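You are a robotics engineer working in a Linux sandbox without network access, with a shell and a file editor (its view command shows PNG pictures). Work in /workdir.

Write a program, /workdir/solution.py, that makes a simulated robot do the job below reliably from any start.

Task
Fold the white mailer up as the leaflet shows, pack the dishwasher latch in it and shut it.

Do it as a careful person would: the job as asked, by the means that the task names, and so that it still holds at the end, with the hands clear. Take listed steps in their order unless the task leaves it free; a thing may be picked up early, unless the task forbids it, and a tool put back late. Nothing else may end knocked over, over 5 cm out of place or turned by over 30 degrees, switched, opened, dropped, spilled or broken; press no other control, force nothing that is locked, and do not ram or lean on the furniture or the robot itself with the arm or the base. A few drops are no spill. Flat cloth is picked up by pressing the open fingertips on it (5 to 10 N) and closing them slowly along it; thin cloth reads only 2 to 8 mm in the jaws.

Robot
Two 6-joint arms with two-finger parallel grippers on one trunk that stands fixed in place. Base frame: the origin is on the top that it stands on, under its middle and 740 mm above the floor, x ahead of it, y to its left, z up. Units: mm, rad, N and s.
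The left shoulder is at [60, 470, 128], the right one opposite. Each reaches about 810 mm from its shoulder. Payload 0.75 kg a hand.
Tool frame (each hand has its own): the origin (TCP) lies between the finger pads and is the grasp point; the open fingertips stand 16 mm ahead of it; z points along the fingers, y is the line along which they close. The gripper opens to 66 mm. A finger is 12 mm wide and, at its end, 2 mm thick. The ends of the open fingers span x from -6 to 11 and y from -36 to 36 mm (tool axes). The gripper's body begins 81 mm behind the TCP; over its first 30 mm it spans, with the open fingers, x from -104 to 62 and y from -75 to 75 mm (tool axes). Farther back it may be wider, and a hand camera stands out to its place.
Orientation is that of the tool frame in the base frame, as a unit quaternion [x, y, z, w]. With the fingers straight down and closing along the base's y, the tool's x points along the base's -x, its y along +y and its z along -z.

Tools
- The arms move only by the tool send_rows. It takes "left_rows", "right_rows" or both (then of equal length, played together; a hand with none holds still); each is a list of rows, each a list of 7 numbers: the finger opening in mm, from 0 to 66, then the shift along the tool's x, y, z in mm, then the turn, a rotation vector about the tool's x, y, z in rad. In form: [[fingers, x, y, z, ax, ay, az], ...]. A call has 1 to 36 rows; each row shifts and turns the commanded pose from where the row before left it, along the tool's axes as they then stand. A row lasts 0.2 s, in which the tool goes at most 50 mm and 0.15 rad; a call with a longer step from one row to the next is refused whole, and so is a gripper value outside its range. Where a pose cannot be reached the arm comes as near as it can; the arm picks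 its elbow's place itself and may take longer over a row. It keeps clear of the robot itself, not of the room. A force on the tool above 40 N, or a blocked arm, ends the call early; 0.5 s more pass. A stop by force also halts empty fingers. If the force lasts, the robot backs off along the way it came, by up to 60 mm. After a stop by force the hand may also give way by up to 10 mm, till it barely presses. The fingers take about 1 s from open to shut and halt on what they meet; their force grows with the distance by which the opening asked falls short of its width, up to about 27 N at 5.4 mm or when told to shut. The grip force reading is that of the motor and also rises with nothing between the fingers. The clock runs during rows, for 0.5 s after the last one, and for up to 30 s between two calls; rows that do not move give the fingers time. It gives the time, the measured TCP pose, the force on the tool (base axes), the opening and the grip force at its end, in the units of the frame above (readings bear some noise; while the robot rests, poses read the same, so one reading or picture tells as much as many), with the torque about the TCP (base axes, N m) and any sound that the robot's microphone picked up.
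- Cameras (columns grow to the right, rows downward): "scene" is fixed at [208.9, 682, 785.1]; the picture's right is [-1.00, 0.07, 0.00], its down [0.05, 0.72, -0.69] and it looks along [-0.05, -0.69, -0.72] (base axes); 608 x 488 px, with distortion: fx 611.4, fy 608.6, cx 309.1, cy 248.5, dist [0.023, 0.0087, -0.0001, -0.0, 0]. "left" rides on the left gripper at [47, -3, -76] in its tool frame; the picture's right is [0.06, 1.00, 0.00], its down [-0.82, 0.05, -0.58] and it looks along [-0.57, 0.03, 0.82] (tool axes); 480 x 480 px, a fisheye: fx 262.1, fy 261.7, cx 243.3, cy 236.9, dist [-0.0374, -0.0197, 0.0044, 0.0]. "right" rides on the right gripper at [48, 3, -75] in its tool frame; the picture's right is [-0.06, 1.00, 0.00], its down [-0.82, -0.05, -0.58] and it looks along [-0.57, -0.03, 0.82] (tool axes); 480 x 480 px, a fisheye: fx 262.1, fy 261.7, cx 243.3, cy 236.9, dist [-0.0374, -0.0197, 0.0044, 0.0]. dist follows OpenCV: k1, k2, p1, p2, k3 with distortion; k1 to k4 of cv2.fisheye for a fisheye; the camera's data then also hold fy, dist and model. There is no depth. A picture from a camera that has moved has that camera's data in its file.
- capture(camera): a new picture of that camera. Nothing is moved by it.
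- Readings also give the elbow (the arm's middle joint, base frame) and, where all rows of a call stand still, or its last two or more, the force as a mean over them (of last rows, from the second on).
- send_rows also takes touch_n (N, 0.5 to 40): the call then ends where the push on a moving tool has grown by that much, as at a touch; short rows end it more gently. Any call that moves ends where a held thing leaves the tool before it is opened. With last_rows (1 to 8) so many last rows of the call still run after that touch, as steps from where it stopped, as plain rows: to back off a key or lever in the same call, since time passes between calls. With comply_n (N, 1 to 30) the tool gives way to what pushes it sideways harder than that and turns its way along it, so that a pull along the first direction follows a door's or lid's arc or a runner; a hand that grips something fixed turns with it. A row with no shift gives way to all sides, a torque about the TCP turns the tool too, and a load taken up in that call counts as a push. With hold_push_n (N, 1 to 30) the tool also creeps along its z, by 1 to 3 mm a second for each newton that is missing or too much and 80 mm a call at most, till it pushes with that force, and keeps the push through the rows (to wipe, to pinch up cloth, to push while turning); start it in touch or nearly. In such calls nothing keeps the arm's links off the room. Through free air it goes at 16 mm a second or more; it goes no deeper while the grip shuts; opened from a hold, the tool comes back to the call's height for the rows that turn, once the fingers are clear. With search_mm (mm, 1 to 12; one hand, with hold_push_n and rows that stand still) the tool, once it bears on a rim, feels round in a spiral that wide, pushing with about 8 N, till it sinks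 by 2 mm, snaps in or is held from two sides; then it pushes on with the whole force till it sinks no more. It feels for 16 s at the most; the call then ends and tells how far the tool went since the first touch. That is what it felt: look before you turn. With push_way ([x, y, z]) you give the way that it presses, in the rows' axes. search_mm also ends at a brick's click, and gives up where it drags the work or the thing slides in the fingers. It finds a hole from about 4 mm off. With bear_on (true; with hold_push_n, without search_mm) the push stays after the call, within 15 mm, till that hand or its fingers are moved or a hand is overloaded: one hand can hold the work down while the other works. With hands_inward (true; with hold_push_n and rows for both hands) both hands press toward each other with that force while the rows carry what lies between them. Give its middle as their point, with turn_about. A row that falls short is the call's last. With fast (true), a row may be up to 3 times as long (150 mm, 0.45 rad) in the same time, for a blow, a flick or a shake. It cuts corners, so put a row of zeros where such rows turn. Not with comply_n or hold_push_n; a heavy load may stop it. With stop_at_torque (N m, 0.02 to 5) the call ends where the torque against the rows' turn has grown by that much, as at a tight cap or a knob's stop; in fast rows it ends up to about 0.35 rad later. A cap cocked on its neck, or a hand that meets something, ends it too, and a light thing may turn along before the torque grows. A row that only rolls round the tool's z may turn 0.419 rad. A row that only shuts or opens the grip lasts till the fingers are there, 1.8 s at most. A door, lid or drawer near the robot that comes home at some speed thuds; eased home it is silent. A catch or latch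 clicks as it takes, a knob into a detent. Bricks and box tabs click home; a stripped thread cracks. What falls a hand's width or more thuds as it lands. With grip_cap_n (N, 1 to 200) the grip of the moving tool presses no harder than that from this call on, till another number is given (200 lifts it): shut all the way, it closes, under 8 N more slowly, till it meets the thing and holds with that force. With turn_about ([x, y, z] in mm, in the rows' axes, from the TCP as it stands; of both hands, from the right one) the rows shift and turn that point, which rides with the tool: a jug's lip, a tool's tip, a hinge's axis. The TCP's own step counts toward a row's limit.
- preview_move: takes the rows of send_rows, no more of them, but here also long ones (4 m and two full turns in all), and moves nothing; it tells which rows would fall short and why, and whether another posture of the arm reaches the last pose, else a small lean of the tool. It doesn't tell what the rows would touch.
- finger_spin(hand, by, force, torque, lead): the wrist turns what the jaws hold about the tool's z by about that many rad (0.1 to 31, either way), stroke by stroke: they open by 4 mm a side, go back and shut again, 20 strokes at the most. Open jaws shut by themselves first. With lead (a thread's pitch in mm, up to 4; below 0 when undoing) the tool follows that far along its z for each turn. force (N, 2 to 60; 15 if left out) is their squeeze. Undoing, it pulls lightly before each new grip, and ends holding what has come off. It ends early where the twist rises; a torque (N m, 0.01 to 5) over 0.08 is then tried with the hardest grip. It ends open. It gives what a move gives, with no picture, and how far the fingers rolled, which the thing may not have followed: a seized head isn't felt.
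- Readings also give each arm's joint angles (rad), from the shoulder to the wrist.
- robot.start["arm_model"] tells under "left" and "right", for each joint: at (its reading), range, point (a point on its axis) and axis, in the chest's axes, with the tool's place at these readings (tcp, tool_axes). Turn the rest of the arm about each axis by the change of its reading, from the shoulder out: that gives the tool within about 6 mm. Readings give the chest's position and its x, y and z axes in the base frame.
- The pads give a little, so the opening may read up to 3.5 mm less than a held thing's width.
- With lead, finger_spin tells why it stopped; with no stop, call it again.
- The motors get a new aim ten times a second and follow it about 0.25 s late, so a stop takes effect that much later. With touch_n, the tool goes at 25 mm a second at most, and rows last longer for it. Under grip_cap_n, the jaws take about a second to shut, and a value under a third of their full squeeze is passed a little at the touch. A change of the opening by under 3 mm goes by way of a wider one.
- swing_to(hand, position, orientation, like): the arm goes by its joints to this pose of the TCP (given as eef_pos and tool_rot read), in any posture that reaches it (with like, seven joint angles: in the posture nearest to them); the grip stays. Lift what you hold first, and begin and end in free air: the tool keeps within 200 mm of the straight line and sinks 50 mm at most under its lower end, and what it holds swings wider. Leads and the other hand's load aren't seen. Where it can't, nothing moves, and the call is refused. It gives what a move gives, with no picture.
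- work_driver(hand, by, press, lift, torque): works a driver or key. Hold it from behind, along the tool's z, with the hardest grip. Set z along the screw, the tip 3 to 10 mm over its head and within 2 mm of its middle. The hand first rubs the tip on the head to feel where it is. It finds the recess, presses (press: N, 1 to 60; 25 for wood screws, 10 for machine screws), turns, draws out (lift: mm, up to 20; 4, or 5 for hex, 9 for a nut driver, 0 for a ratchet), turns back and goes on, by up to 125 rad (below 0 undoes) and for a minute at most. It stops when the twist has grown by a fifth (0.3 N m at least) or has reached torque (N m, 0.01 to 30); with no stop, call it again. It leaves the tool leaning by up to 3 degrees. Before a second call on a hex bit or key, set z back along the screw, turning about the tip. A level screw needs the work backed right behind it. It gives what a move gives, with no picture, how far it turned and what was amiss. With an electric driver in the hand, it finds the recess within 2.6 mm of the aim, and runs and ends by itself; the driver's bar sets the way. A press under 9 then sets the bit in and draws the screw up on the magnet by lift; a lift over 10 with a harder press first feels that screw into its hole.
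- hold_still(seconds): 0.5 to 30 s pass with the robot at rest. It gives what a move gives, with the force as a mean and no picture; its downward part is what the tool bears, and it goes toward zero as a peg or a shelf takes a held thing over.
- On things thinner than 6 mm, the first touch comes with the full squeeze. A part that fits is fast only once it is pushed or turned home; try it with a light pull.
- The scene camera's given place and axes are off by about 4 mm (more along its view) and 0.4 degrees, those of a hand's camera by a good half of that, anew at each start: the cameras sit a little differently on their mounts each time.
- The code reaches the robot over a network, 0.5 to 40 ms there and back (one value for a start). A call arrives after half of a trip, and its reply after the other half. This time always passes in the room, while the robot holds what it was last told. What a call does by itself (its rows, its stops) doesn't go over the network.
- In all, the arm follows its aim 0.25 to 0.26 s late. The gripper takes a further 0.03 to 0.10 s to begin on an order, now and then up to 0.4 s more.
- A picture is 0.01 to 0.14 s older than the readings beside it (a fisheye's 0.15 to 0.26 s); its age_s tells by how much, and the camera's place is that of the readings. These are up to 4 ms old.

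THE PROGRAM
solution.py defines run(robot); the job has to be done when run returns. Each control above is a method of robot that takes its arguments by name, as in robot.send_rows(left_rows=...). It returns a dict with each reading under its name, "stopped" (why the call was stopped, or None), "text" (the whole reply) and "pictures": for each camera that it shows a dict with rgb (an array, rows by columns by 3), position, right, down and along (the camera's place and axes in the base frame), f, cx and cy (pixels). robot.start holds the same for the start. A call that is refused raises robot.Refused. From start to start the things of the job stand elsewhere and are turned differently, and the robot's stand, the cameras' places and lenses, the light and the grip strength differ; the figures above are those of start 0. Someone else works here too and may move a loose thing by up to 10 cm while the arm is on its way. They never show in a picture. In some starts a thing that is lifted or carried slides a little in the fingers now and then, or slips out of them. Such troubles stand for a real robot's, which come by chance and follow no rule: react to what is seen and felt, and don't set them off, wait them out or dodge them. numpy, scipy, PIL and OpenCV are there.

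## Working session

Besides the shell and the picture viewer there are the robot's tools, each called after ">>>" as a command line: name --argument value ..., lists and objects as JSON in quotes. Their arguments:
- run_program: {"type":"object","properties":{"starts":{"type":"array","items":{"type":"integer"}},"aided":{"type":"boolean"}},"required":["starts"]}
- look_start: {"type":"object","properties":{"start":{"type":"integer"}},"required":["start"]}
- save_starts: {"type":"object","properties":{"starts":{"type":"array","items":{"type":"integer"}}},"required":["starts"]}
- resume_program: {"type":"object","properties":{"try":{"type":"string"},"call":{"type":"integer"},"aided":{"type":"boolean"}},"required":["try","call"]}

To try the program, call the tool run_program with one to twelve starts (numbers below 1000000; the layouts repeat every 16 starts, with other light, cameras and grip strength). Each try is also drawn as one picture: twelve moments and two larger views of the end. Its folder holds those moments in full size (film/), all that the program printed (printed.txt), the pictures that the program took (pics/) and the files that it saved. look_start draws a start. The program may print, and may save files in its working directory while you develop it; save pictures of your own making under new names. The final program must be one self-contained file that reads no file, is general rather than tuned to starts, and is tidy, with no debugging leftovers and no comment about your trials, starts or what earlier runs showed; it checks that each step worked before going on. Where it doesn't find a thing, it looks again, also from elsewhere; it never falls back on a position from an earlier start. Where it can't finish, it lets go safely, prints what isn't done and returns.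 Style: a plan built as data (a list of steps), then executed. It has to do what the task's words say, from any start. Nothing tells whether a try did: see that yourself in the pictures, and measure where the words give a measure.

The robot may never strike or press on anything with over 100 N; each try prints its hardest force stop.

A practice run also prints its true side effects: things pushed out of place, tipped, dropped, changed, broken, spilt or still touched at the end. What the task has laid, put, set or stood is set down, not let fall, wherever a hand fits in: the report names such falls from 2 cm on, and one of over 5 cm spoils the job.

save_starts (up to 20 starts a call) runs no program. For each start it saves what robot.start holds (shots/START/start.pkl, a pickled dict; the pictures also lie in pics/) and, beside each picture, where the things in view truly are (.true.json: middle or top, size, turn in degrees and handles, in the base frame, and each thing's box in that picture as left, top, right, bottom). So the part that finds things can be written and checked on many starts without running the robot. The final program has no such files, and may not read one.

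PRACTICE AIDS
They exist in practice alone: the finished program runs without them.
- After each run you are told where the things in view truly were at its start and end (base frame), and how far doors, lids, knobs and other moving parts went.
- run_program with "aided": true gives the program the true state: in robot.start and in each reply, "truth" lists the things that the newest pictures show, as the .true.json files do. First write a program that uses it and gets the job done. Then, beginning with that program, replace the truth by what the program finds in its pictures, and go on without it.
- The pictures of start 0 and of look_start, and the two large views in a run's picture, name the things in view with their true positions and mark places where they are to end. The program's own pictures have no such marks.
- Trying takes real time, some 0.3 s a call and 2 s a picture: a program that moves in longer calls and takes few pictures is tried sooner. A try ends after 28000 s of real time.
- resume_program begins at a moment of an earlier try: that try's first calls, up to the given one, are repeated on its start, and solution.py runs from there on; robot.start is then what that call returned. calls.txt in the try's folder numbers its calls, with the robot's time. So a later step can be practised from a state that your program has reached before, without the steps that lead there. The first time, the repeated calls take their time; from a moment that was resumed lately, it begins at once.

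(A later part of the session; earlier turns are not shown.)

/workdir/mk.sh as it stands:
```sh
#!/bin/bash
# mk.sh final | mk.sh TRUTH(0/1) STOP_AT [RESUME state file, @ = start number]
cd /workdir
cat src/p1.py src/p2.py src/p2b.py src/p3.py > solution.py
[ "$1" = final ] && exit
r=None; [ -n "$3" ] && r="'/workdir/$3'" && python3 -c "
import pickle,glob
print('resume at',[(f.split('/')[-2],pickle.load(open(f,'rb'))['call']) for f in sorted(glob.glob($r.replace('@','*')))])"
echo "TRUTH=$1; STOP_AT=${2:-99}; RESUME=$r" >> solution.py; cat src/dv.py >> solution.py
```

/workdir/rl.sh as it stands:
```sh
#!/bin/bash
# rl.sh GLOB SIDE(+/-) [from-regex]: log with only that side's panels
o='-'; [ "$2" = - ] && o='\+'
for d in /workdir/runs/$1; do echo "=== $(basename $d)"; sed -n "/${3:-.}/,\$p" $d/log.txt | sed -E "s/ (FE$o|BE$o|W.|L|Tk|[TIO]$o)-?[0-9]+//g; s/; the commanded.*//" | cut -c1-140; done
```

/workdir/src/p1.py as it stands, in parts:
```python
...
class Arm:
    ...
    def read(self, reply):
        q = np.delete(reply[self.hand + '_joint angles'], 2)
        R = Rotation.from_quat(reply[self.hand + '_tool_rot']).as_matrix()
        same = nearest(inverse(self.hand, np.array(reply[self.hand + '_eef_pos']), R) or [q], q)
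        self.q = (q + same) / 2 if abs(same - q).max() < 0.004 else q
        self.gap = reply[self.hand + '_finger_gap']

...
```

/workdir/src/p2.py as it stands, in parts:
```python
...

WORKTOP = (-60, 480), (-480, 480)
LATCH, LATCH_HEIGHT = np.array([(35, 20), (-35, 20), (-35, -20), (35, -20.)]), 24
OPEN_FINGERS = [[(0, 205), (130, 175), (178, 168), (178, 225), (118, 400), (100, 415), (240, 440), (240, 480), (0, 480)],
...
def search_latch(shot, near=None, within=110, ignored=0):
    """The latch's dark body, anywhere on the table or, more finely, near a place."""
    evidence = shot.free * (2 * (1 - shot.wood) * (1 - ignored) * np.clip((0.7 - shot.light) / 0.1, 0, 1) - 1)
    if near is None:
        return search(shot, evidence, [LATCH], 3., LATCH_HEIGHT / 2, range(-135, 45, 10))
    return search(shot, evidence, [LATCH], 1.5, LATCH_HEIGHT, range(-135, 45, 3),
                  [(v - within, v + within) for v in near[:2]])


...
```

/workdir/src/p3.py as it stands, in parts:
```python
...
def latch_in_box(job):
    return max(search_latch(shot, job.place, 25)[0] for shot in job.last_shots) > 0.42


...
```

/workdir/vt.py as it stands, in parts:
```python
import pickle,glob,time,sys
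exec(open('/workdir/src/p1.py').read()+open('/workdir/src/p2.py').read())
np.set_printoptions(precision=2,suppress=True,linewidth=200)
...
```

```bash
cd /workdir; sed -i 's/return max(search_latch(shot, job.place, 25)\[0\] for shot in job.last_shots) > 0.42/return max(search_latch(shot, job.place, 25)[0] for shot in job.last_shots) > 0.38/' src/p3.py; python3 - <<'E'
p='/workdir/src/p2.py'; s=open(p).read()
s=s.replace("WORKTOP = (-60, 480), (-480, 480)\n","WORKTOP, LEFT_PART = ((-60, 480), (-480, 480)), ((-60, 480), (-200, 400))\n").replace("LATCH_HEIGHT / 2, range(-135, 45, 10))","LATCH_HEIGHT / 2, range(-135, 45, 10), LEFT_PART)")
open(p,'w').write(s)
E
./rl.sh 072_start38 - 'right ears' | head -14; grep -c STOP runs/072*/log.txt | tr '\n' ' '; grep -h -E "SHORT|refused" runs/072*/log.txt | cut -c1-150 | head; for d in runs/072*; do awk '/^-- /{s=$2} /STOP|SHORT/{printf "%s%s ", substr($1,2,1), s}' $d/log.txt; echo -n '| '; done; grep -h -A3 '^-- 1 ' runs/072*/log.txt | grep latch\  | cut -c1-100
```

```text
=== 072_start38
-- 13 fold the right ears in, after call 316 
     go 319 f(-1 -2 -2)g0.0 (223 -1 25) FE--12 F86 B84
     go 320 f(-1 -1 2)g0.0 (223 -2 25) FE--12 F86 B84
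     go 323 n(1 1 -0)g0.0 (223 -1 25) FE--9 F86 B84
     go 324 n(2 0 -0)g0.0 (223 -1 25) FE-158 F86 B84
     go 326 n(-3 -1 -1)g0.0 (223 -1 25) FE-93 F86 B84
     go 328 n(-1 1 -0)g0.0 (223 -1 25) FE-93 F86 B84
     go 329 n(-0 1 0)g0.0 (223 -1 25) FE-94 F86 BE-152 B84
     go 331 n(-1 -0 -1)g0.0 (223 -1 25) FE-75 F86 BE-91 B84
     go 332 n(0 1 -1)g0.0 (223 -1 25) FE-75 F86 BE-91 B84
     go 333 n(-1 0 0)g0.0 (223 0 25) FE-75 F86 BE-91 B88
     go 334 f(-1 -2 1)g0.0 (223 0 25) FE-75 F86 BE-91 B88
   saw 341 q0.98 err (1.6 -0.1 0.4) FE--3/75 | true (223 0 25) FE-75 F86 BE-91 B88
runs/072_start32/log.txt:2 runs/072_start33/log.txt:0 runs/072_start34/log.txt:1 runs/072_start35/log.txt:1 runs/072_start37/log.txt:1 runs/072_start38/log.txt:0 runs/072_start39/log.txt:1 runs/072_start40/log.txt:1 runs/072_start41/log.txt:2 runs/072_start43/log.txt:5 runs/072_start44/log.txt:2 runs/072_start47/log.txt:3    refused 121 swing_to it found no way there; nothing moved
   refused 116 swing_to it found no way there; nothing moved
   refused 103 swing_to it found no way there; nothing moved
   refused 116 swing_to it found no way there; nothing moved
   refused 104 swing_to it found no way there; nothing moved
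T10 T10 | | T15 | T15 | T15 | | T15 | T10 | T15 T15 | T15 T15 T15 T15 T15 | T10 T15 | T10 T15 T15 | -- 1 put the latch aside, after call 76 edge 322.0
   latch 79 0.70 (154 270 33) true [146.0, 270.0, 12.0, -144.0]
   latch 82 0.68 (154 269 33) true [146.0, 270.0, 12.0, -144.0]
-- 1 put the latch aside, after call 71 edge 312.0
   latch 74 0.59 (144 226 -90) true [149.0, 223.0, 12.0, -95.0]
   latch 77 0.58 (143 226 -90) true [149.0, 223.0, 12.0, -95.0]
-- 1 put the latch aside, after call 76 edge 364.0
-- 1 put the latch aside, after call 70 edge 362.0
   latch 73 0.65 (174 199 -129) true [182.0, 199.0, 12.0, 51.0]
   latch 76 0.65 (174 198 -132) true [182.0, 199.0, 12.0, 51.0]
-- 1 put the latch aside, after call 70 edge 319.0
-- 1 put the latch aside, after call 71 edge 320.0
   latch 74 0.61 (172 205 -90) true [170.0, 201.0, 12.0, -95.0]
   latch 77 0.62 (172 206 -90) true [170.0, 201.0, 12.0, -95.0]
-- 1 put the latch aside, after call 70 edge 318.0
-- 1 put the latch aside, after call 71 edge 274.0
   latch 74 0.68 (157 168 -12) true [155.0, 166.0, 12.0, -10.0]
   latch 77 0.68 (155 168 -12) true [155.0, 166.0, 12.0, -10.0]
-- 1 put the latch aside, after call 70 edge 366.0
   latch 73 0.64 (283 198 -27) true [283.0, 200.0, 12.0, 150.0]
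   latch 76 0.68 (282 196 -30) true [283.0, 200.0, 12.0, 150.0]
-- 1 put the latch aside, after call 71 edge 374.0
   latch 74 0.67 (196 176 33) true [194.0, 173.0, 12.0, -146.0]
   latch 77 0.66 (196 178 33) true [194.0, 173.0, 12.0, -146.0]
-- 1 put the latch aside, after call 68 edge 269.0
   latch 71 0.59 (64 145 -78) true [60.0, 148.0, 12.0, 100.0]
   latch 74 0.58 (64 146 -78) true [60.0, 148.0, 12.0, 100.0]
-- 1 put the latch aside, after call 71 edge 323.0
```

```bash
cd /workdir; ./mk.sh 0 99; python3 -m py_compile solution.py; python3 -m pyflakes solution.py 2>/dev/null | head; mkdir -p tmp/v73; cp src/* tmp/v73/
```

```text
(no output)
```

>>> run_program --starts '[48,49,51,53,54,55,56,58,59,61,62,63]' --aided true

```text
start 48: the program ran to its end; ended at 1028 s after 526 calls; force stops 0; side effects: none; picture: runs/073_start48/film.png
truly, at the start (base frame, mm): white mailer middle [142.0, -12.0, 2.0], turned 84.0 degrees; dishwasher latch middle [146.0, 270.0, 12.0], turned -144.0 degrees; white mailer inside top [138.0, -11.0, 3.0], turned 84.0 degrees; white mailer front wall middle [223.0, -20.0, 2.0], turned to 0.0 degrees (shut 90.0, open 0.0); white mailer right front ear middle [235.0, 94.0, 2.0], turned to -0.0 degrees (shut 90.0, open 0.0); white mailer right outer wall middle [155.0, 107.0, 2.0], turned to -0.0 degrees (shut 90.0, open 0.0); white mailer left front ear middle [210.0, -134.0, 2.0], turned to -0.0 degrees (shut 90.0, open 0.0); white mailer right wall top middle [158.0, 135.0, 2.0], turned to 0.0 degrees (shut 90.0, open 0.0); white mailer right inner wall middle [162.0, 164.0, 2.0], turned to 0.0 degrees (shut 90.0, open 0.0); white mailer left outer wall middle [129.0, -130.0, 2.0], turned to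 -0.0 degrees (shut 90.0, open 0.0); white mailer back wall middle [61.0, -2.0, 2.0], turned to -0.0 degrees (shut 90.0, open 0.0); white mailer right back ear middle [75.0, 111.0, 2.0], turned to 0.0 degrees (shut 90.0, open 0.0); white mailer left wall top middle [126.0, -158.0, 2.0], turned to 0.0 degrees (shut 90.0, open 0.0); white mailer left inner wall middle [123.0, -187.0, 2.0], turned to 0.0 degrees (shut 90.0, open 0.0); white mailer left back ear middle [49.0, -117.0, 2.0], turned to 0.0 degrees (shut 90.0, open 0.0); white mailer lid middle [-19.0, 6.0, 2.0], turned to -0.0 degrees (shut 90.0, open 0.0)
truly, at the end (base frame, mm): white mailer right wall top middle [223.0, 49.0, 53.0], turned to 89.9 degrees (shut 90.0, open 0.0); white mailer left wall top middle [148.0, -115.0, 53.0], turned to 81.7 degrees (shut 90.0, open 0.0); white mailer right lid wing middle [220.0, 40.0, 32.0], turned to 94.5 degrees (shut 90.0, open 0.0); white mailer right outer wall middle [225.0, 52.0, 27.0], turned to 89.5 degrees (shut 90.0, open 0.0); white mailer right inner wall middle [222.0, 46.0, 28.0], turned to 90.3 degrees (shut 90.0, open 0.0); white mailer left lid wing middle [153.0, -105.0, 32.0], turned to 99.0 degrees (shut 90.0, open 0.0); white mailer left inner wall middle [150.0, -111.0, 28.0], turned to 97.4 degrees (shut 90.0, open 0.0); white mailer lid middle [186.0, -33.0, 50.0], turned to 90.9 degrees (shut 90.0, open 0.0); white mailer left outer wall middle [147.0, -118.0, 27.0], turned to 89.5 degrees (shut 90.0, open 0.0); white mailer front wall middle [239.0, -57.0, 27.0], turned to 85.5 degrees (shut 90.0, open 0.0); white mailer tuck flap middle [235.0, -55.0, 26.0], turned to 88.5 degrees (shut 90.0, open 0.0); white mailer back wall middle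 [135.0, -10.0, 27.0], turned to 91.5 degrees (shut 90.0, open 0.0)
truly, parts that move: white mailer front wall turns from 90 (shut) to 0 (open) degrees: 0 at the start, 0 to 145.7 on the way, 85.5 at the end; white mailer right front ear turns from 90 (shut) to 0 (open) degrees: -0 at the start, -26.7 to 156 on the way, 89.5 at the end; white mailer right outer wall turns from 90 (shut) to 0 (open) degrees: -0 at the start, -0.1 to 90.5 on the way, 89.5 at the end; white mailer left front ear turns from 90 (shut) to 0 (open) degrees: -0 at the start, -26.7 to 156.1 on the way, 89.5 at the end; white mailer right wall top turns from 90 (shut) to 0 (open) degrees: 0 at the start, 0 to 103.4 on the way, 89.9 at the end; white mailer right inner wall turns from 90 (shut) to 0 (open) degrees: 0 at the start, 0 to 109.4 on the way, 90.3 at the end; white mailer left outer wall turns from 90 (shut) to 0 (open) degrees: -0 at the start, -1.1 to 90.1 on the way, 89.5 at the end; white mailer back wall turns from 90 (shut) to 0 (open) degrees: -0 at the start, -0 to 91.5 on the way, 91.5 at the end
The latch is packed and the mailer is shut.

start 49: the program ran to its end; ended at 1280 s after 665 calls; force stops 0; side effects: none; picture: runs/073_start49/film.png
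truly, at the start (base frame, mm): white mailer middle [165.0, -120.0, 2.0], turned 101.0 degrees; dishwasher latch middle [149.0, 223.0, 12.0], turned -95.0 degrees; white mailer inside top [161.0, -121.0, 3.0], turned 101.0 degrees; white mailer right front ear middle [223.0, 8.0, 2.0], turned to -0.0 degrees (shut 90.0, open 0.0); white mailer left front ear middle [266.0, -217.0, 2.0], turned to -0.0 degrees (shut 90.0, open 0.0); white mailer front wall middle [246.0, -105.0, 2.0], turned to 0.0 degrees (shut 90.0, open 0.0); white mailer left outer wall middle [187.0, -237.0, 2.0], turned to -0.0 degrees (shut 90.0, open 0.0); white mailer right outer wall middle [143.0, -3.0, 2.0], turned to -0.0 degrees (shut 90.0, open 0.0); white mailer right wall top middle [138.0, 25.0, 2.0], turned to 0.0 degrees (shut 90.0, open 0.0); white mailer left wall top middle [193.0, -265.0, 2.0], turned to 0.0 degrees (shut 90.0, open 0.0); white mailer right inner wall middle [132.0, 53.0, 2.0], turned to 0.0 degrees (shut 90.0, open 0.0); white mailer left inner wall middle [198.0, -293.0, 2.0], turned to 0.0 degrees (shut 90.0, open 0.0); white mailer left back ear middle [107.0, -247.0, 2.0], turned to 0.0 degrees (shut 90.0, open 0.0); white mailer back wall middle [85.0, -135.0, 2.0], turned to -0.0 degrees (shut 90.0, open 0.0); white mailer right back ear middle [65.0, -22.0, 2.0], turned to 0.0 degrees (shut 90.0, open 0.0); white mailer left lid wing middle [23.0, -249.0, 2.0], turned to 0.0 degrees (shut 90.0, open 0.0)
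truly, at the end (base frame, mm): white mailer middle [192.0, -30.0, 2.0], turned 58.0 degrees; dishwasher latch middle [187.0, -34.0, 15.0], turned -121.0 degrees; white mailer left lid wing middle [151.0, -100.0, 70.0], turned to 92.4 degrees (shut 90.0, open 0.0); white mailer tuck flap middle [241.0, -60.0, 115.0], turned to 34.8 degrees (shut 90.0, open 0.0); white mailer right lid wing middle [237.0, 38.0, 70.0], turned to 92.4 degrees (shut 90.0, open 0.0); white mailer left wall top middle [145.0, -107.0, 53.0], turned to 80.9 degrees (shut 90.0, open 0.0); white mailer right wall top middle [240.0, 46.0, 52.0], turned to 94.9 degrees (shut 90.0, open 0.0); white mailer left outer wall middle [143.0, -110.0, 27.0], turned to 89.5 degrees (shut 90.0, open 0.0); white mailer left inner wall middle [147.0, -104.0, 29.0], turned to 98.2 degrees (shut 90.0, open 0.0); white mailer lid middle [184.0, -25.0, 84.0], turned to 53.7 degrees (shut 90.0, open 0.0); white mailer right outer wall middle [242.0, 49.0, 27.0], turned to 89.5 degrees (shut 90.0, open 0.0); white mailer right inner wall middle [238.0, 43.0, 27.0], turned to 84.8 degrees (shut 90.0, open 0.0); white mailer back wall middle [145.0, -1.0, 27.0], turned to 91.5 degrees (shut 90.0, open 0.0); white mailer front wall middle [240.0, -60.0, 27.0], turned to 89.5 degrees (shut 90.0, open 0.0)
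truly, parts that move: white mailer right front ear turns from 90 (shut) to 0 (open) degrees: -0 at the start, -23.8 to 162 on the way, 89.5 at the end; white mailer left front ear turns from 90 (shut) to 0 (open) degrees: -0 at the start, -23.8 to 154.5 on the way, 89.5 at the end; white mailer front wall turns from 90 (shut) to 0 (open) degrees: 0 at the start, 0 to 144.7 on the way, 89.5 at the end; white mailer left outer wall turns from 90 (shut) to 0 (open) degrees: -0 at the start, -0 to 90 on the way, 89.5 at the end; white mailer right outer wall turns from 90 (shut) to 0 (open) degrees: -0 at the start, -0.1 to 91.5 on the way, 89.5 at the end; white mailer right wall top turns from 90 (shut) to 0 (open) degrees: 0 at the start, 0 to 96.3 on the way, 94.9 at the end; white mailer left wall top turns from 90 (shut) to 0 (open) degrees: 0 at the start, 0 to 98.3 on the way, 80.9 at the end; white mailer right inner wall turns from 90 (shut) to 0 (open) degrees: 0 at the start, 0 to 109.4 on the way, 84.8 at the end
Trying to lock the right wall: the tabs did not click home.
Trying to shut the lid: the lid panel rests at 57 degrees.
Trying to shut the lid: the lid panel rests at 59 degrees.
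Trying to shut the lid: the lid panel rests at 57 degrees.
Not done: shut the lid

start 51: the program ran to its end; ended at 1049 s after 525 calls; force stops 0; side effects: none; picture: runs/073_start51/film.png
truly, at the start (base frame, mm): white mailer middle [184.0, -114.0, 2.0], turned 78.0 degrees; dishwasher latch middle [182.0, 199.0, 12.0], turned 51.0 degrees; white mailer inside top [180.0, -113.0, 3.0], turned 78.0 degrees; white mailer right front ear middle [286.0, -18.0, 2.0], turned to -0.0 degrees (shut 90.0, open 0.0); white mailer right inner wall middle [220.0, 59.0, 2.0], turned to 0.0 degrees (shut 90.0, open 0.0); white mailer right wall top middle [214.0, 31.0, 2.0], turned to 0.0 degrees (shut 90.0, open 0.0); white mailer right outer wall middle [208.0, 3.0, 2.0], turned to -0.0 degrees (shut 90.0, open 0.0); white mailer left front ear middle [239.0, -242.0, 2.0], turned to -0.0 degrees (shut 90.0, open 0.0); white mailer right back ear middle [128.0, 15.0, 2.0], turned to 0.0 degrees (shut 90.0, open 0.0); white mailer front wall middle [264.0, -130.0, 2.0], turned to 0.0 degrees (shut 90.0, open 0.0); white mailer left outer wall middle [159.0, -230.0, 2.0], turned to -0.0 degrees (shut 90.0, open 0.0); white mailer left wall top middle [154.0, -258.0, 2.0], turned to 0.0 degrees (shut 90.0, open 0.0); white mailer left inner wall middle [148.0, -286.0, 2.0], turned to 0.0 degrees (shut 90.0, open 0.0); white mailer back wall middle [103.0, -97.0, 2.0], turned to -0.0 degrees (shut 90.0, open 0.0); white mailer right lid wing middle [44.0, 18.0, 2.0], turned to 0.0 degrees (shut 90.0, open 0.0); white mailer left back ear middle [81.0, -209.0, 2.0], turned to 0.0 degrees (shut 90.0, open 0.0)
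truly, at the end (base frame, mm): white mailer right wall top middle [236.0, 45.0, 53.0], turned to 86.1 degrees (shut 90.0, open 0.0); white mailer left wall top middle [161.0, -119.0, 53.0], turned to 83.0 degrees (shut 90.0, open 0.0); white mailer right lid wing middle [233.0, 37.0, 32.0], turned to 92.6 degrees (shut 90.0, open 0.0); white mailer right outer wall middle [237.0, 48.0, 27.0], turned to 89.4 degrees (shut 90.0, open 0.0); white mailer right inner wall middle [234.0, 42.0, 28.0], turned to 93.1 degrees (shut 90.0, open 0.0); white mailer left lid wing middle [166.0, -110.0, 32.0], turned to 96.4 degrees (shut 90.0, open 0.0); white mailer left inner wall middle [163.0, -116.0, 28.0], turned to 96.1 degrees (shut 90.0, open 0.0); white mailer left outer wall middle [160.0, -122.0, 27.0], turned to 89.5 degrees (shut 90.0, open 0.0); white mailer lid middle [198.0, -37.0, 50.0], turned to 90.9 degrees (shut 90.0, open 0.0); white mailer front wall middle [252.0, -61.0, 27.0], turned to 85.8 degrees (shut 90.0, open 0.0); white mailer tuck flap middle [248.0, -59.0, 26.0], turned to 88.5 degrees (shut 90.0, open 0.0); white mailer back wall middle [148.0, -14.0, 27.0], turned to 91.5 degrees (shut 90.0, open 0.0)
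truly, parts that move: white mailer right front ear turns from 90 (shut) to 0 (open) degrees: -0 at the start, -22.4 to 157.7 on the way, 89.4 at the end; white mailer right inner wall turns from 90 (shut) to 0 (open) degrees: 0 at the start, 0 to 109.5 on the way, 93.1 at the end; white mailer right wall top turns from 90 (shut) to 0 (open) degrees: 0 at the start, 0 to 96.1 on the way, 86.1 at the end; white mailer right outer wall turns from 90 (shut) to 0 (open) degrees: -0 at the start, -0.1 to 90.4 on the way, 89.4 at the end; white mailer left front ear turns from 90 (shut) to 0 (open) degrees: -0 at the start, -22.4 to 159 on the way, 89.5 at the end; white mailer right back ear turns from 90 (shut) to 0 (open) degrees: 0 at the start, -5.9 to 152.1 on the way, 89.5 at the end; white mailer front wall turns from 90 (shut) to 0 (open) degrees: 0 at the start, 0 to 144.2 on the way, 85.8 at the end; white mailer left outer wall turns from 90 (shut) to 0 (open) degrees: -0 at the start, -0 to 89.8 on the way, 89.5 at the end
The latch is packed and the mailer is shut.

start 53: the program ran to its end; ended at 799 s after 420 calls; force stops 0; side effects: none; picture: runs/073_start53/film.png
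truly, at the start (base frame, mm): white mailer middle [137.0, -112.0, 2.0], turned 77.0 degrees; dishwasher latch middle [57.0, 242.0, 12.0], turned -146.0 degrees; white mailer inside top [133.0, -111.0, 3.0], turned 77.0 degrees; white mailer right front ear middle [242.0, -19.0, 2.0], turned to -0.0 degrees (shut 90.0, open 0.0); white mailer right inner wall middle [177.0, 60.0, 2.0], turned to 0.0 degrees (shut 90.0, open 0.0); white mailer right wall top middle [171.0, 32.0, 2.0], turned to 0.0 degrees (shut 90.0, open 0.0); white mailer right outer wall middle [164.0, 4.0, 2.0], turned to -0.0 degrees (shut 90.0, open 0.0); white mailer front wall middle [217.0, -130.0, 2.0], turned to 0.0 degrees (shut 90.0, open 0.0); white mailer right back ear middle [85.0, 18.0, 2.0], turned to 0.0 degrees (shut 90.0, open 0.0); white mailer left front ear middle [190.0, -242.0, 2.0], turned to -0.0 degrees (shut 90.0, open 0.0); white mailer left outer wall middle [110.0, -228.0, 2.0], turned to -0.0 degrees (shut 90.0, open 0.0); white mailer left wall top middle [104.0, -256.0, 2.0], turned to 0.0 degrees (shut 90.0, open 0.0); white mailer left inner wall middle [97.0, -283.0, 2.0], turned to 0.0 degrees (shut 90.0, open 0.0); white mailer back wall middle [57.0, -93.0, 2.0], turned to -0.0 degrees (shut 90.0, open 0.0); white mailer left back ear middle [33.0, -205.0, 2.0], turned to 0.0 degrees (shut 90.0, open 0.0); white mailer lid middle [-21.0, -75.0, 2.0], turned to -0.0 degrees (shut 90.0, open 0.0)
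truly, at the end (base frame, mm): white mailer middle [219.0, 9.0, 2.0], turned 115.0 degrees; dishwasher latch middle [57.0, 242.0, 12.0], turned -146.0 degrees; white mailer inside top [215.0, 7.0, 3.0], turned 115.0 degrees; white mailer left wall top middle [257.0, -73.0, 54.0], turned to 72.5 degrees (shut 90.0, open 0.0); white mailer left front ear middle [287.0, -59.0, 27.0], turned to 89.4 degrees (shut 90.0, open 0.0); white mailer left inner wall middle [254.0, -67.0, 30.0], turned to 100.3 degrees (shut 90.0, open 0.0); white mailer left outer wall middle [258.0, -76.0, 27.0], turned to 89.2 degrees (shut 90.0, open 0.0); white mailer left lid wing middle [208.0, -107.0, 109.0], turned to 6.0 degrees (shut 90.0, open 0.0); white mailer front wall middle [272.0, 33.0, 27.0], turned to 86.7 degrees (shut 90.0, open 0.0); white mailer lid middle [164.0, -16.0, 107.0], turned to 0.9 degrees (shut 90.0, open 0.0); white mailer tuck flap middle [162.0, -17.0, 184.0], turned to 0.0 degrees (shut 90.0, open 0.0); white mailer back wall middle [167.0, -15.0, 27.0], turned to 87.5 degrees (shut 90.0, open 0.0); white mailer right wall top middle [181.0, 91.0, 53.0], turned to 85.9 degrees (shut 90.0, open 0.0); white mailer right inner wall middle [183.0, 87.0, 28.0], turned to 93.2 degrees (shut 90.0, open 0.0); white mailer right outer wall middle [180.0, 94.0, 27.0], turned to 89.4 degrees (shut 90.0, open 0.0); white mailer right lid wing middle [122.0, 75.0, 109.0], turned to 1.2 degrees (shut 90.0, open 0.0)
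truly, parts that move: white mailer right front ear turns from 90 (shut) to 0 (open) degrees: -0 at the start, -27.8 to 158.4 on the way, 89.5 at the end; white mailer right inner wall turns from 90 (shut) to 0 (open) degrees: 0 at the start, 0 to 109.6 on the way, 93.2 at the end; white mailer right wall top turns from 90 (shut) to 0 (open) degrees: 0 at the start, 0 to 98.1 on the way, 85.9 at the end; white mailer right outer wall turns from 90 (shut) to 0 (open) degrees: -0 at the start, -0.1 to 90.4 on the way, 89.4 at the end; white mailer front wall turns from 90 (shut) to 0 (open) degrees: 0 at the start, 0 to 146.1 on the way, 86.7 at the end; white mailer right back ear turns from 90 (shut) to 0 (open) degrees: 0 at the start, -6.9 to 152.8 on the way, 89.5 at the end; white mailer left front ear turns from 90 (shut) to 0 (open) degrees: -0 at the start, -27.8 to 160.1 on the way, 89.4 at the end; white mailer left outer wall turns from 90 (shut) to 0 (open) degrees: -0 at the start, -0 to 90.2 on the way, 89.2 at the end
Trying to lock the right wall: the tabs did not click home.
Trying to lock the right wall: the right hand cannot reach.
Trying to lock the right wall: the right hand cannot reach.
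Not done: lock the right wall; fold the right wing in; turn the left side to the hands; fold the left wing in; pack the latch; crease the lid; shut the lid

start 54: the program ran to its end; ended at 1133 s after 583 calls; force stops 0; side effects: none; picture: runs/073_start54/film.png
truly, at the start (base frame, mm): white mailer middle [151.0, -111.0, 2.0], turned 111.0 degrees; dishwasher latch middle [170.0, 201.0, 12.0], turned -95.0 degrees; white mailer inside top [147.0, -113.0, 3.0], turned 111.0 degrees; white mailer left front ear middle [267.0, -190.0, 2.0], turned to -0.0 degrees (shut 90.0, open 0.0); white mailer left inner wall middle [213.0, -276.0, 2.0], turned to 0.0 degrees (shut 90.0, open 0.0); white mailer right front ear middle [186.0, 24.0, 2.0], turned to -0.0 degrees (shut 90.0, open 0.0); white mailer left wall top middle [203.0, -250.0, 2.0], turned to 0.0 degrees (shut 90.0, open 0.0); white mailer left outer wall middle [193.0, -223.0, 2.0], turned to -0.0 degrees (shut 90.0, open 0.0); white mailer front wall middle [228.0, -83.0, 2.0], turned to 0.0 degrees (shut 90.0, open 0.0); white mailer right outer wall middle [109.0, 0.0, 2.0], turned to -0.0 degrees (shut 90.0, open 0.0); white mailer right wall top middle [99.0, 27.0, 2.0], turned to 0.0 degrees (shut 90.0, open 0.0); white mailer left back ear middle [116.0, -247.0, 2.0], turned to 0.0 degrees (shut 90.0, open 0.0); white mailer right inner wall middle [89.0, 54.0, 2.0], turned to 0.0 degrees (shut 90.0, open 0.0); white mailer back wall middle [74.0, -140.0, 2.0], turned to -0.0 degrees (shut 90.0, open 0.0); white mailer right back ear middle [35.0, -32.0, 2.0], turned to 0.0 degrees (shut 90.0, open 0.0); white mailer left lid wing middle [33.0, -263.0, 2.0],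 turned to 0.0 degrees (shut 90.0, open 0.0)
truly, at the end (base frame, mm): white mailer right wall top middle [233.0, 44.0, 53.0], turned to 83.2 degrees (shut 90.0, open 0.0); white mailer left wall top middle [154.0, -118.0, 53.0], turned to 87.2 degrees (shut 90.0, open 0.0); white mailer right lid wing middle [230.0, 37.0, 32.0], turned to 88.9 degrees (shut 90.0, open 0.0); white mailer right outer wall middle [234.0, 47.0, 27.0], turned to 89.5 degrees (shut 90.0, open 0.0); white mailer right inner wall middle [231.0, 41.0, 28.0], turned to 96.0 degrees (shut 90.0, open 0.0); white mailer left lid wing middle [159.0, -110.0, 32.0], turned to 94.7 degrees (shut 90.0, open 0.0); white mailer left inner wall middle [156.0, -115.0, 28.0], turned to 92.0 degrees (shut 90.0, open 0.0); white mailer left outer wall middle [153.0, -121.0, 27.0], turned to 89.4 degrees (shut 90.0, open 0.0); white mailer lid middle [193.0, -37.0, 50.0], turned to 90.9 degrees (shut 90.0, open 0.0); white mailer front wall middle [245.0, -62.0, 27.0], turned to 88.5 degrees (shut 90.0, open 0.0); white mailer tuck flap middle [242.0, -60.0, 26.0], turned to 88.6 degrees (shut 90.0, open 0.0); white mailer back wall middle [143.0, -13.0, 27.0], turned to 91.5 degrees (shut 90.0, open 0.0)
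truly, parts that move: white mailer left front ear turns from 90 (shut) to 0 (open) degrees: -0 at the start, -24.3 to 156 on the way, 89.5 at the end; white mailer left inner wall turns from 90 (shut) to 0 (open) degrees: 0 at the start, 0 to 109.7 on the way, 92 at the end; white mailer right front ear turns from 90 (shut) to 0 (open) degrees: -0 at the start, -24.3 to 155.3 on the way, 89.5 at the end; white mailer left wall top turns from 90 (shut) to 0 (open) degrees: 0 at the start, 0 to 101.4 on the way, 87.2 at the end; white mailer left outer wall turns from 90 (shut) to 0 (open) degrees: -0 at the start, -0 to 90.2 on the way, 89.4 at the end; white mailer front wall turns from 90 (shut) to 0 (open) degrees: 0 at the start, 0 to 144.9 on the way, 88.5 at the end; white mailer right outer wall turns from 90 (shut) to 0 (open) degrees: -0 at the start, -0.1 to 91.1 on the way, 89.5 at the end; white mailer right wall top turns from 90 (shut) to 0 (open) degrees: 0 at the start, 0 to 103.1 on the way, 83.2 at the end
Trying to lock the right wall: the tabs did not click home.
The latch is packed and the mailer is shut.

start 55: the program ran to its end; ended at 1125 s after 577 calls; force stops 0; side effects: none; picture: runs/073_start55/film.png
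truly, at the start (base frame, mm): white mailer middle [196.0, -85.0, 2.0], turned 66.0 degrees; dishwasher latch middle [11.0, 198.0, 12.0], turned -119.0 degrees; white mailer inside top [192.0, -84.0, 3.0], turned 66.0 degrees; white mailer front wall middle [271.0, -118.0, 2.0], turned to 0.0 degrees (shut 90.0, open 0.0); white mailer left front ear middle [224.0, -223.0, 2.0], turned to -0.0 degrees (shut 90.0, open 0.0); white mailer right front ear middle [316.0, -13.0, 2.0], turned to -0.0 degrees (shut 90.0, open 0.0); white mailer left outer wall middle [148.0, -194.0, 2.0], turned to -0.0 degrees (shut 90.0, open 0.0); white mailer right inner wall middle [267.0, 76.0, 2.0], turned to 0.0 degrees (shut 90.0, open 0.0); white mailer left wall top middle [136.0, -221.0, 2.0], turned to 0.0 degrees (shut 90.0, open 0.0); white mailer right wall top middle [256.0, 50.0, 2.0], turned to 0.0 degrees (shut 90.0, open 0.0); white mailer left inner wall middle [125.0, -247.0, 2.0], turned to 0.0 degrees (shut 90.0, open 0.0); white mailer right outer wall middle [244.0, 23.0, 2.0], turned to -0.0 degrees (shut 90.0, open 0.0); white mailer back wall middle [121.0, -52.0, 2.0], turned to -0.0 degrees (shut 90.0, open 0.0); white mailer right back ear middle [168.0, 52.0, 2.0], turned to 0.0 degrees (shut 90.0, open 0.0); white mailer left back ear middle [76.0, -158.0, 2.0], turned to 0.0 degrees (shut 90.0, open 0.0); white mailer right lid wing middle [86.0, 73.0, 2.0], turned to 0.0 degrees (shut 90.0, open 0.0)
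truly, at the end (base frame, mm): white mailer right wall top middle [232.0, 48.0, 53.0], turned to 90.4 degrees (shut 90.0, open 0.0); white mailer left wall top middle [159.0, -117.0, 53.0], turned to 81.1 degrees (shut 90.0, open 0.0); white mailer right lid wing middle [229.0, 39.0, 32.0], turned to 92.6 degrees (shut 90.0, open 0.0); white mailer right outer wall middle [233.0, 51.0, 27.0], turned to 89.5 degrees (shut 90.0, open 0.0); white mailer right inner wall middle [231.0, 44.0, 27.0], turned to 89.2 degrees (shut 90.0, open 0.0); white mailer left lid wing middle [163.0, -108.0, 32.0], turned to 95.5 degrees (shut 90.0, open 0.0); white mailer left inner wall middle [160.0, -114.0, 29.0], turned to 98.0 degrees (shut 90.0, open 0.0); white mailer lid middle [195.0, -35.0, 50.0], turned to 90.9 degrees (shut 90.0, open 0.0); white mailer left outer wall middle [157.0, -120.0, 27.0], turned to 89.5 degrees (shut 90.0, open 0.0); white mailer front wall middle [248.0, -58.0, 27.0], turned to 88.9 degrees (shut 90.0, open 0.0); white mailer tuck flap middle [245.0, -56.0, 26.0], turned to 88.6 degrees (shut 90.0, open 0.0); white mailer back wall middle [144.0, -12.0, 27.0], turned to 91.5 degrees (shut 90.0, open 0.0)
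truly, parts that move: white mailer front wall turns from 90 (shut) to 0 (open) degrees: 0 at the start, 0 to 142.8 on the way, 88.9 at the end; white mailer left front ear turns from 90 (shut) to 0 (open) degrees: -0 at the start, -18.6 to 157.9 on the way, 89.5 at the end; white mailer right front ear turns from 90 (shut) to 0 (open) degrees: -0 at the start, -18.6 to 159.8 on the way, 89.5 at the end; white mailer left outer wall turns from 90 (shut) to 0 (open) degrees: -0 at the start, -0 to 89.8 on the way, 89.5 at the end; white mailer right inner wall turns from 90 (shut) to 0 (open) degrees: 0 at the start, 0 to 109.5 on the way, 89.2 at the end; white mailer left wall top turns from 90 (shut) to 0 (open) degrees: 0 at the start, 0 to 101.8 on the way, 81.1 at the end; white mailer right wall top turns from 90 (shut) to 0 (open) degrees: 0 at the start, 0 to 102.2 on the way, 90.4 at the end; white mailer left inner wall turns from 90 (shut) to 0 (open) degrees: 0 at the start, 0 to 105.9 on the way, 98 at the end
Trying to lock the right wall: the tabs did not click home.
The latch is packed and the mailer is shut.

start 56: the program ran to its end; ended at 259 s after 186 calls; force stops 0; side effects: none; picture: runs/073_start56/film.png
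truly, at the start (base frame, mm): white mailer middle [117.0, -155.0, 2.0], turned 81.0 degrees; dishwasher latch middle [155.0, 166.0, 12.0], turned -10.0 degrees; white mailer inside top [113.0, -154.0, 3.0], turned 81.0 degrees; white mailer left front ear middle [178.0, -281.0, 2.0], turned to -0.0 degrees (shut 90.0, open 0.0); white mailer left inner wall middle [89.0, -329.0, 2.0], turned to 0.0 degrees (shut 90.0, open 0.0); white mailer left wall top middle [93.0, -301.0, 2.0], turned to 0.0 degrees (shut 90.0, open 0.0); white mailer left outer wall middle [98.0, -272.0, 2.0], turned to -0.0 degrees (shut 90.0, open 0.0); white mailer front wall middle [198.0, -168.0, 2.0], turned to 0.0 degrees (shut 90.0, open 0.0); white mailer left back ear middle [19.0, -255.0, 2.0], turned to 0.0 degrees (shut 90.0, open 0.0)
truly, at the end (base frame, mm): white mailer middle [200.0, -167.0, 2.0], turned 90.0 degrees; dishwasher latch middle [88.0, 283.0, 12.0], turned -46.0 degrees; white mailer inside top [196.0, -167.0, 3.0], turned 90.0 degrees; white mailer right back ear middle [120.0, -52.0, 2.0], turned to 0.0 degrees (shut 90.0, open 0.0); white mailer right outer wall middle [201.0, -48.0, 2.0], turned to 0.0 degrees (shut 90.0, open 0.0); white mailer back wall middle [118.0, -167.0, 2.0], turned to 0.0 degrees (shut 90.0, open 0.0); white mailer right wall top middle [201.0, -19.0, 2.0], turned to 0.5 degrees (shut 90.0, open 0.0); white mailer front wall middle [282.0, -167.0, 2.0], turned to 0.1 degrees (shut 90.0, open 0.0); white mailer right inner wall middle [201.0, 9.0, 2.0], turned to -0.0 degrees (shut 90.0, open 0.0); white mailer right lid wing middle [37.0, -66.0, 2.0], turned to 0.1 degrees (shut 90.0, open 0.0); white mailer lid middle [38.0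, -166.0, 2.0], turned to 0.0 degrees (shut 90.0, open 0.0); white mailer right front ear middle [281.0, -53.0, 2.0], turned to 0.0 degrees (shut 90.0, open 0.0); white mailer left front ear middle [280.0, -282.0, 2.0], turned to 0.1 degrees (shut 90.0, open 0.0); white mailer left outer wall middle [200.0, -286.0, 2.0], turned to 0.1 degrees (shut 90.0, open 0.0); white mailer left back ear middle [119.0, -281.0, 2.0], turned to 0.1 degrees (shut 90.0, open 0.0); white mailer tuck flap middle [-39.0, -166.0, 2.0], turned to -0.0 degrees (shut 90.0, open 0.0)
truly, parts that move: white mailer left front ear turns from 90 (shut) to 0 (open) degrees: -0 at the start, -0 to 0.1 on the way, 0.1 at the end; white mailer left inner wall turns from 90 (shut) to 0 (open) degrees: 0 at the start, 0 to 0 on the way, -0 at the end; white mailer left wall top turns from 90 (shut) to 0 (open) degrees: 0 at the start, 0 to 0 on the way, -0 at the end; white mailer left outer wall turns from 90 (shut) to 0 (open) degrees: -0 at the start, -0 to 0.1 on the way, 0.1 at the end; white mailer front wall turns from 90 (shut) to 0 (open) degrees: 0 at the start, 0 to 0.1 on the way, 0.1 at the end; white mailer left back ear turns from 90 (shut) to 0 (open) degrees: 0 at the start, 0 to 0.1 on the way, 0.1 at the end; white mailer right inner wall turns from 90 (shut) to 0 (open) degrees: 0 at the start, 0 to 0 on the way, -0 at the end; white mailer right wall top turns from 90 (shut) to 0 (open) degrees: 0 at the start, 0 to 0.5 on the way, 0.5 at the end
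Trying to fold the front wall up: the holding hand missed its spot.
Trying to fold the front wall up: the holding hand missed its spot.
Trying to fold the front wall up: the holding hand missed its spot.
Not done: fold the front wall up; turn the lid to the right hand; fold the back wall up; turn the left side to the hands; fold the left ears in; crease the left wall; roll the left wall over; lock the left wall; turn the right side to the hands; fold the right ears in; crease the right wall; roll the right wall over; lock the right wall; fold the right wing in; turn the left side to the hands; fold the left wing in; pack the latch; crease the lid; shut the lid

start 58: the program ran to its end; ended at 714 s after 409 calls; force stops 0; side effects: none; picture: runs/073_start58/film.png
truly, at the start (base frame, mm): white mailer middle [192.0, -127.0, 2.0], turned 83.0 degrees; dishwasher latch middle [75.0, 308.0, 12.0], turned 117.0 degrees; white mailer inside top [188.0, -126.0, 3.0], turned 83.0 degrees; white mailer front wall middle [273.0, -137.0, 2.0], turned to 0.0 degrees (shut 90.0, open 0.0); white mailer left front ear middle [257.0, -251.0, 2.0], turned to -0.0 degrees (shut 90.0, open 0.0); white mailer right inner wall middle [215.0, 48.0, 2.0], turned to 0.0 degrees (shut 90.0, open 0.0); white mailer right front ear middle [287.0, -24.0, 2.0], turned to -0.0 degrees (shut 90.0, open 0.0); white mailer right wall top middle [211.0, 20.0, 2.0], turned to 0.0 degrees (shut 90.0, open 0.0); white mailer right outer wall middle [207.0, -9.0, 2.0], turned to -0.0 degrees (shut 90.0, open 0.0); white mailer left outer wall middle [177.0, -245.0, 2.0], turned to -0.0 degrees (shut 90.0, open 0.0); white mailer left wall top middle [173.0, -274.0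, 2.0], turned to 0.0 degrees (shut 90.0, open 0.0); white mailer left inner wall middle [169.0, -302.0, 2.0], turned to 0.0 degrees (shut 90.0, open 0.0); white mailer back wall middle [110.0, -116.0, 2.0], turned to -0.0 degrees (shut 90.0, open 0.0); white mailer right back ear middle [127.0, -3.0, 2.0], turned to 0.0 degrees (shut 90.0, open 0.0); white mailer left back ear middle [97.0, -230.0, 2.0], turned to 0.0 degrees (shut 90.0, open 0.0); white mailer lid middle [31.0, -106.0, 2.0], turned to -0.0 degrees (shut 90.0, open 0.0)
truly, at the end (base frame, mm): white mailer middle [209.0, -130.0, 2.0], turned 66.0 degrees; white mailer inside top [206.0, -128.0, 3.0], turned 66.0 degrees; white mailer right lid wing middle [181.0, -7.0, 107.0], turned to 1.3 degrees (shut 90.0, open 0.0); white mailer tuck flap middle [126.0, -92.0, 181.0], turned to 0.1 degrees (shut 90.0, open 0.0); white mailer left lid wing middle [99.0, -190.0, 107.0], turned to 5.2 degrees (shut 90.0, open 0.0); white mailer lid middle [139.0, -98.0, 106.0], turned to -0.2 degrees (shut 90.0, open 0.0); white mailer right inner wall middle [252.0, -36.0, 59.0], turned to 67.9 degrees (shut 90.0, open 0.0); white mailer right wall top middle [261.0, -16.0, 45.0], turned to 34.6 degrees (shut 90.0, open 0.0); white mailer left front ear middle [220.0, -260.0, 25.0], turned to -10.9 degrees (shut 90.0, open 0.0); white mailer right back ear middle [213.0, -32.0, 30.0], turned to 87.3 degrees (shut 90.0, open 0.0); white mailer left inner wall middle [136.0, -290.0, 3.0], turned to 0.5 degrees (shut 90.0, open 0.0); white mailer right outer wall middle [255.0, -31.0, 22.0], turned to 51.7 degrees (shut 90.0, open 0.0); white mailer left wall top middle [148.0, -265.0, 2.0], turned to 0.3 degrees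 (shut 90.0, open 0.0); white mailer left outer wall middle [160.0, -238.0, 2.0], turned to 0.8 degrees (shut 90.0, open 0.0); white mailer left back ear middle [106.0, -209.0, 25.0], turned to -0.8 degrees (shut 90.0, open 0.0); white mailer right front ear middle [278.0, -62.0, 29.0], turned to 88.8 degrees (shut 90.0, open 0.0)
truly, parts that move: white mailer front wall turns from 90 (shut) to 0 (open) degrees: 0 at the start, 0 to 145 on the way, 83.2 at the end; white mailer left front ear turns from 90 (shut) to 0 (open) degrees: -0 at the start, -24.7 to 0.1 on the way, -10.9 at the end; white mailer right inner wall turns from 90 (shut) to 0 (open) degrees: 0 at the start, 0 to 117 on the way, 67.9 at the end; white mailer right front ear turns from 90 (shut) to 0 (open) degrees: -0 at the start, -24.7 to 155.4 on the way, 88.8 at the end; white mailer right wall top turns from 90 (shut) to 0 (open) degrees: 0 at the start, 0 to 90.5 on the way, 34.6 at the end; white mailer right outer wall turns from 90 (shut) to 0 (open) degrees: -0 at the start, -0.1 to 90.5 on the way, 51.7 at the end; white mailer left outer wall turns from 90 (shut) to 0 (open) degrees: -0 at the start, -0 to 2.4 on the way, 0.8 at the end; white mailer left wall top turns from 90 (shut) to 0 (open) degrees: 0 at the start, 0 to 1.8 on the way, 0.3 at the end
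Trying to roll the left wall over: the outer panel rests at 48 degrees.
Trying to roll the left wall over: the outer panel rests at 50 degrees.
Trying to roll the left wall over: the outer panel rests at 49 degrees.
Not done: roll the left wall over; lock the left wall; turn the right side to the hands; fold the right ears in; crease the right wall; roll the right wall over; lock the right wall; fold the right wing in; turn the left side to the hands; fold the left wing in; pack the latch; crease the lid; shut the lid

start 59: the program ran to its end; ended at 1068 s after 541 calls; force stops 0; side effects: none; picture: runs/073_start59/film.png
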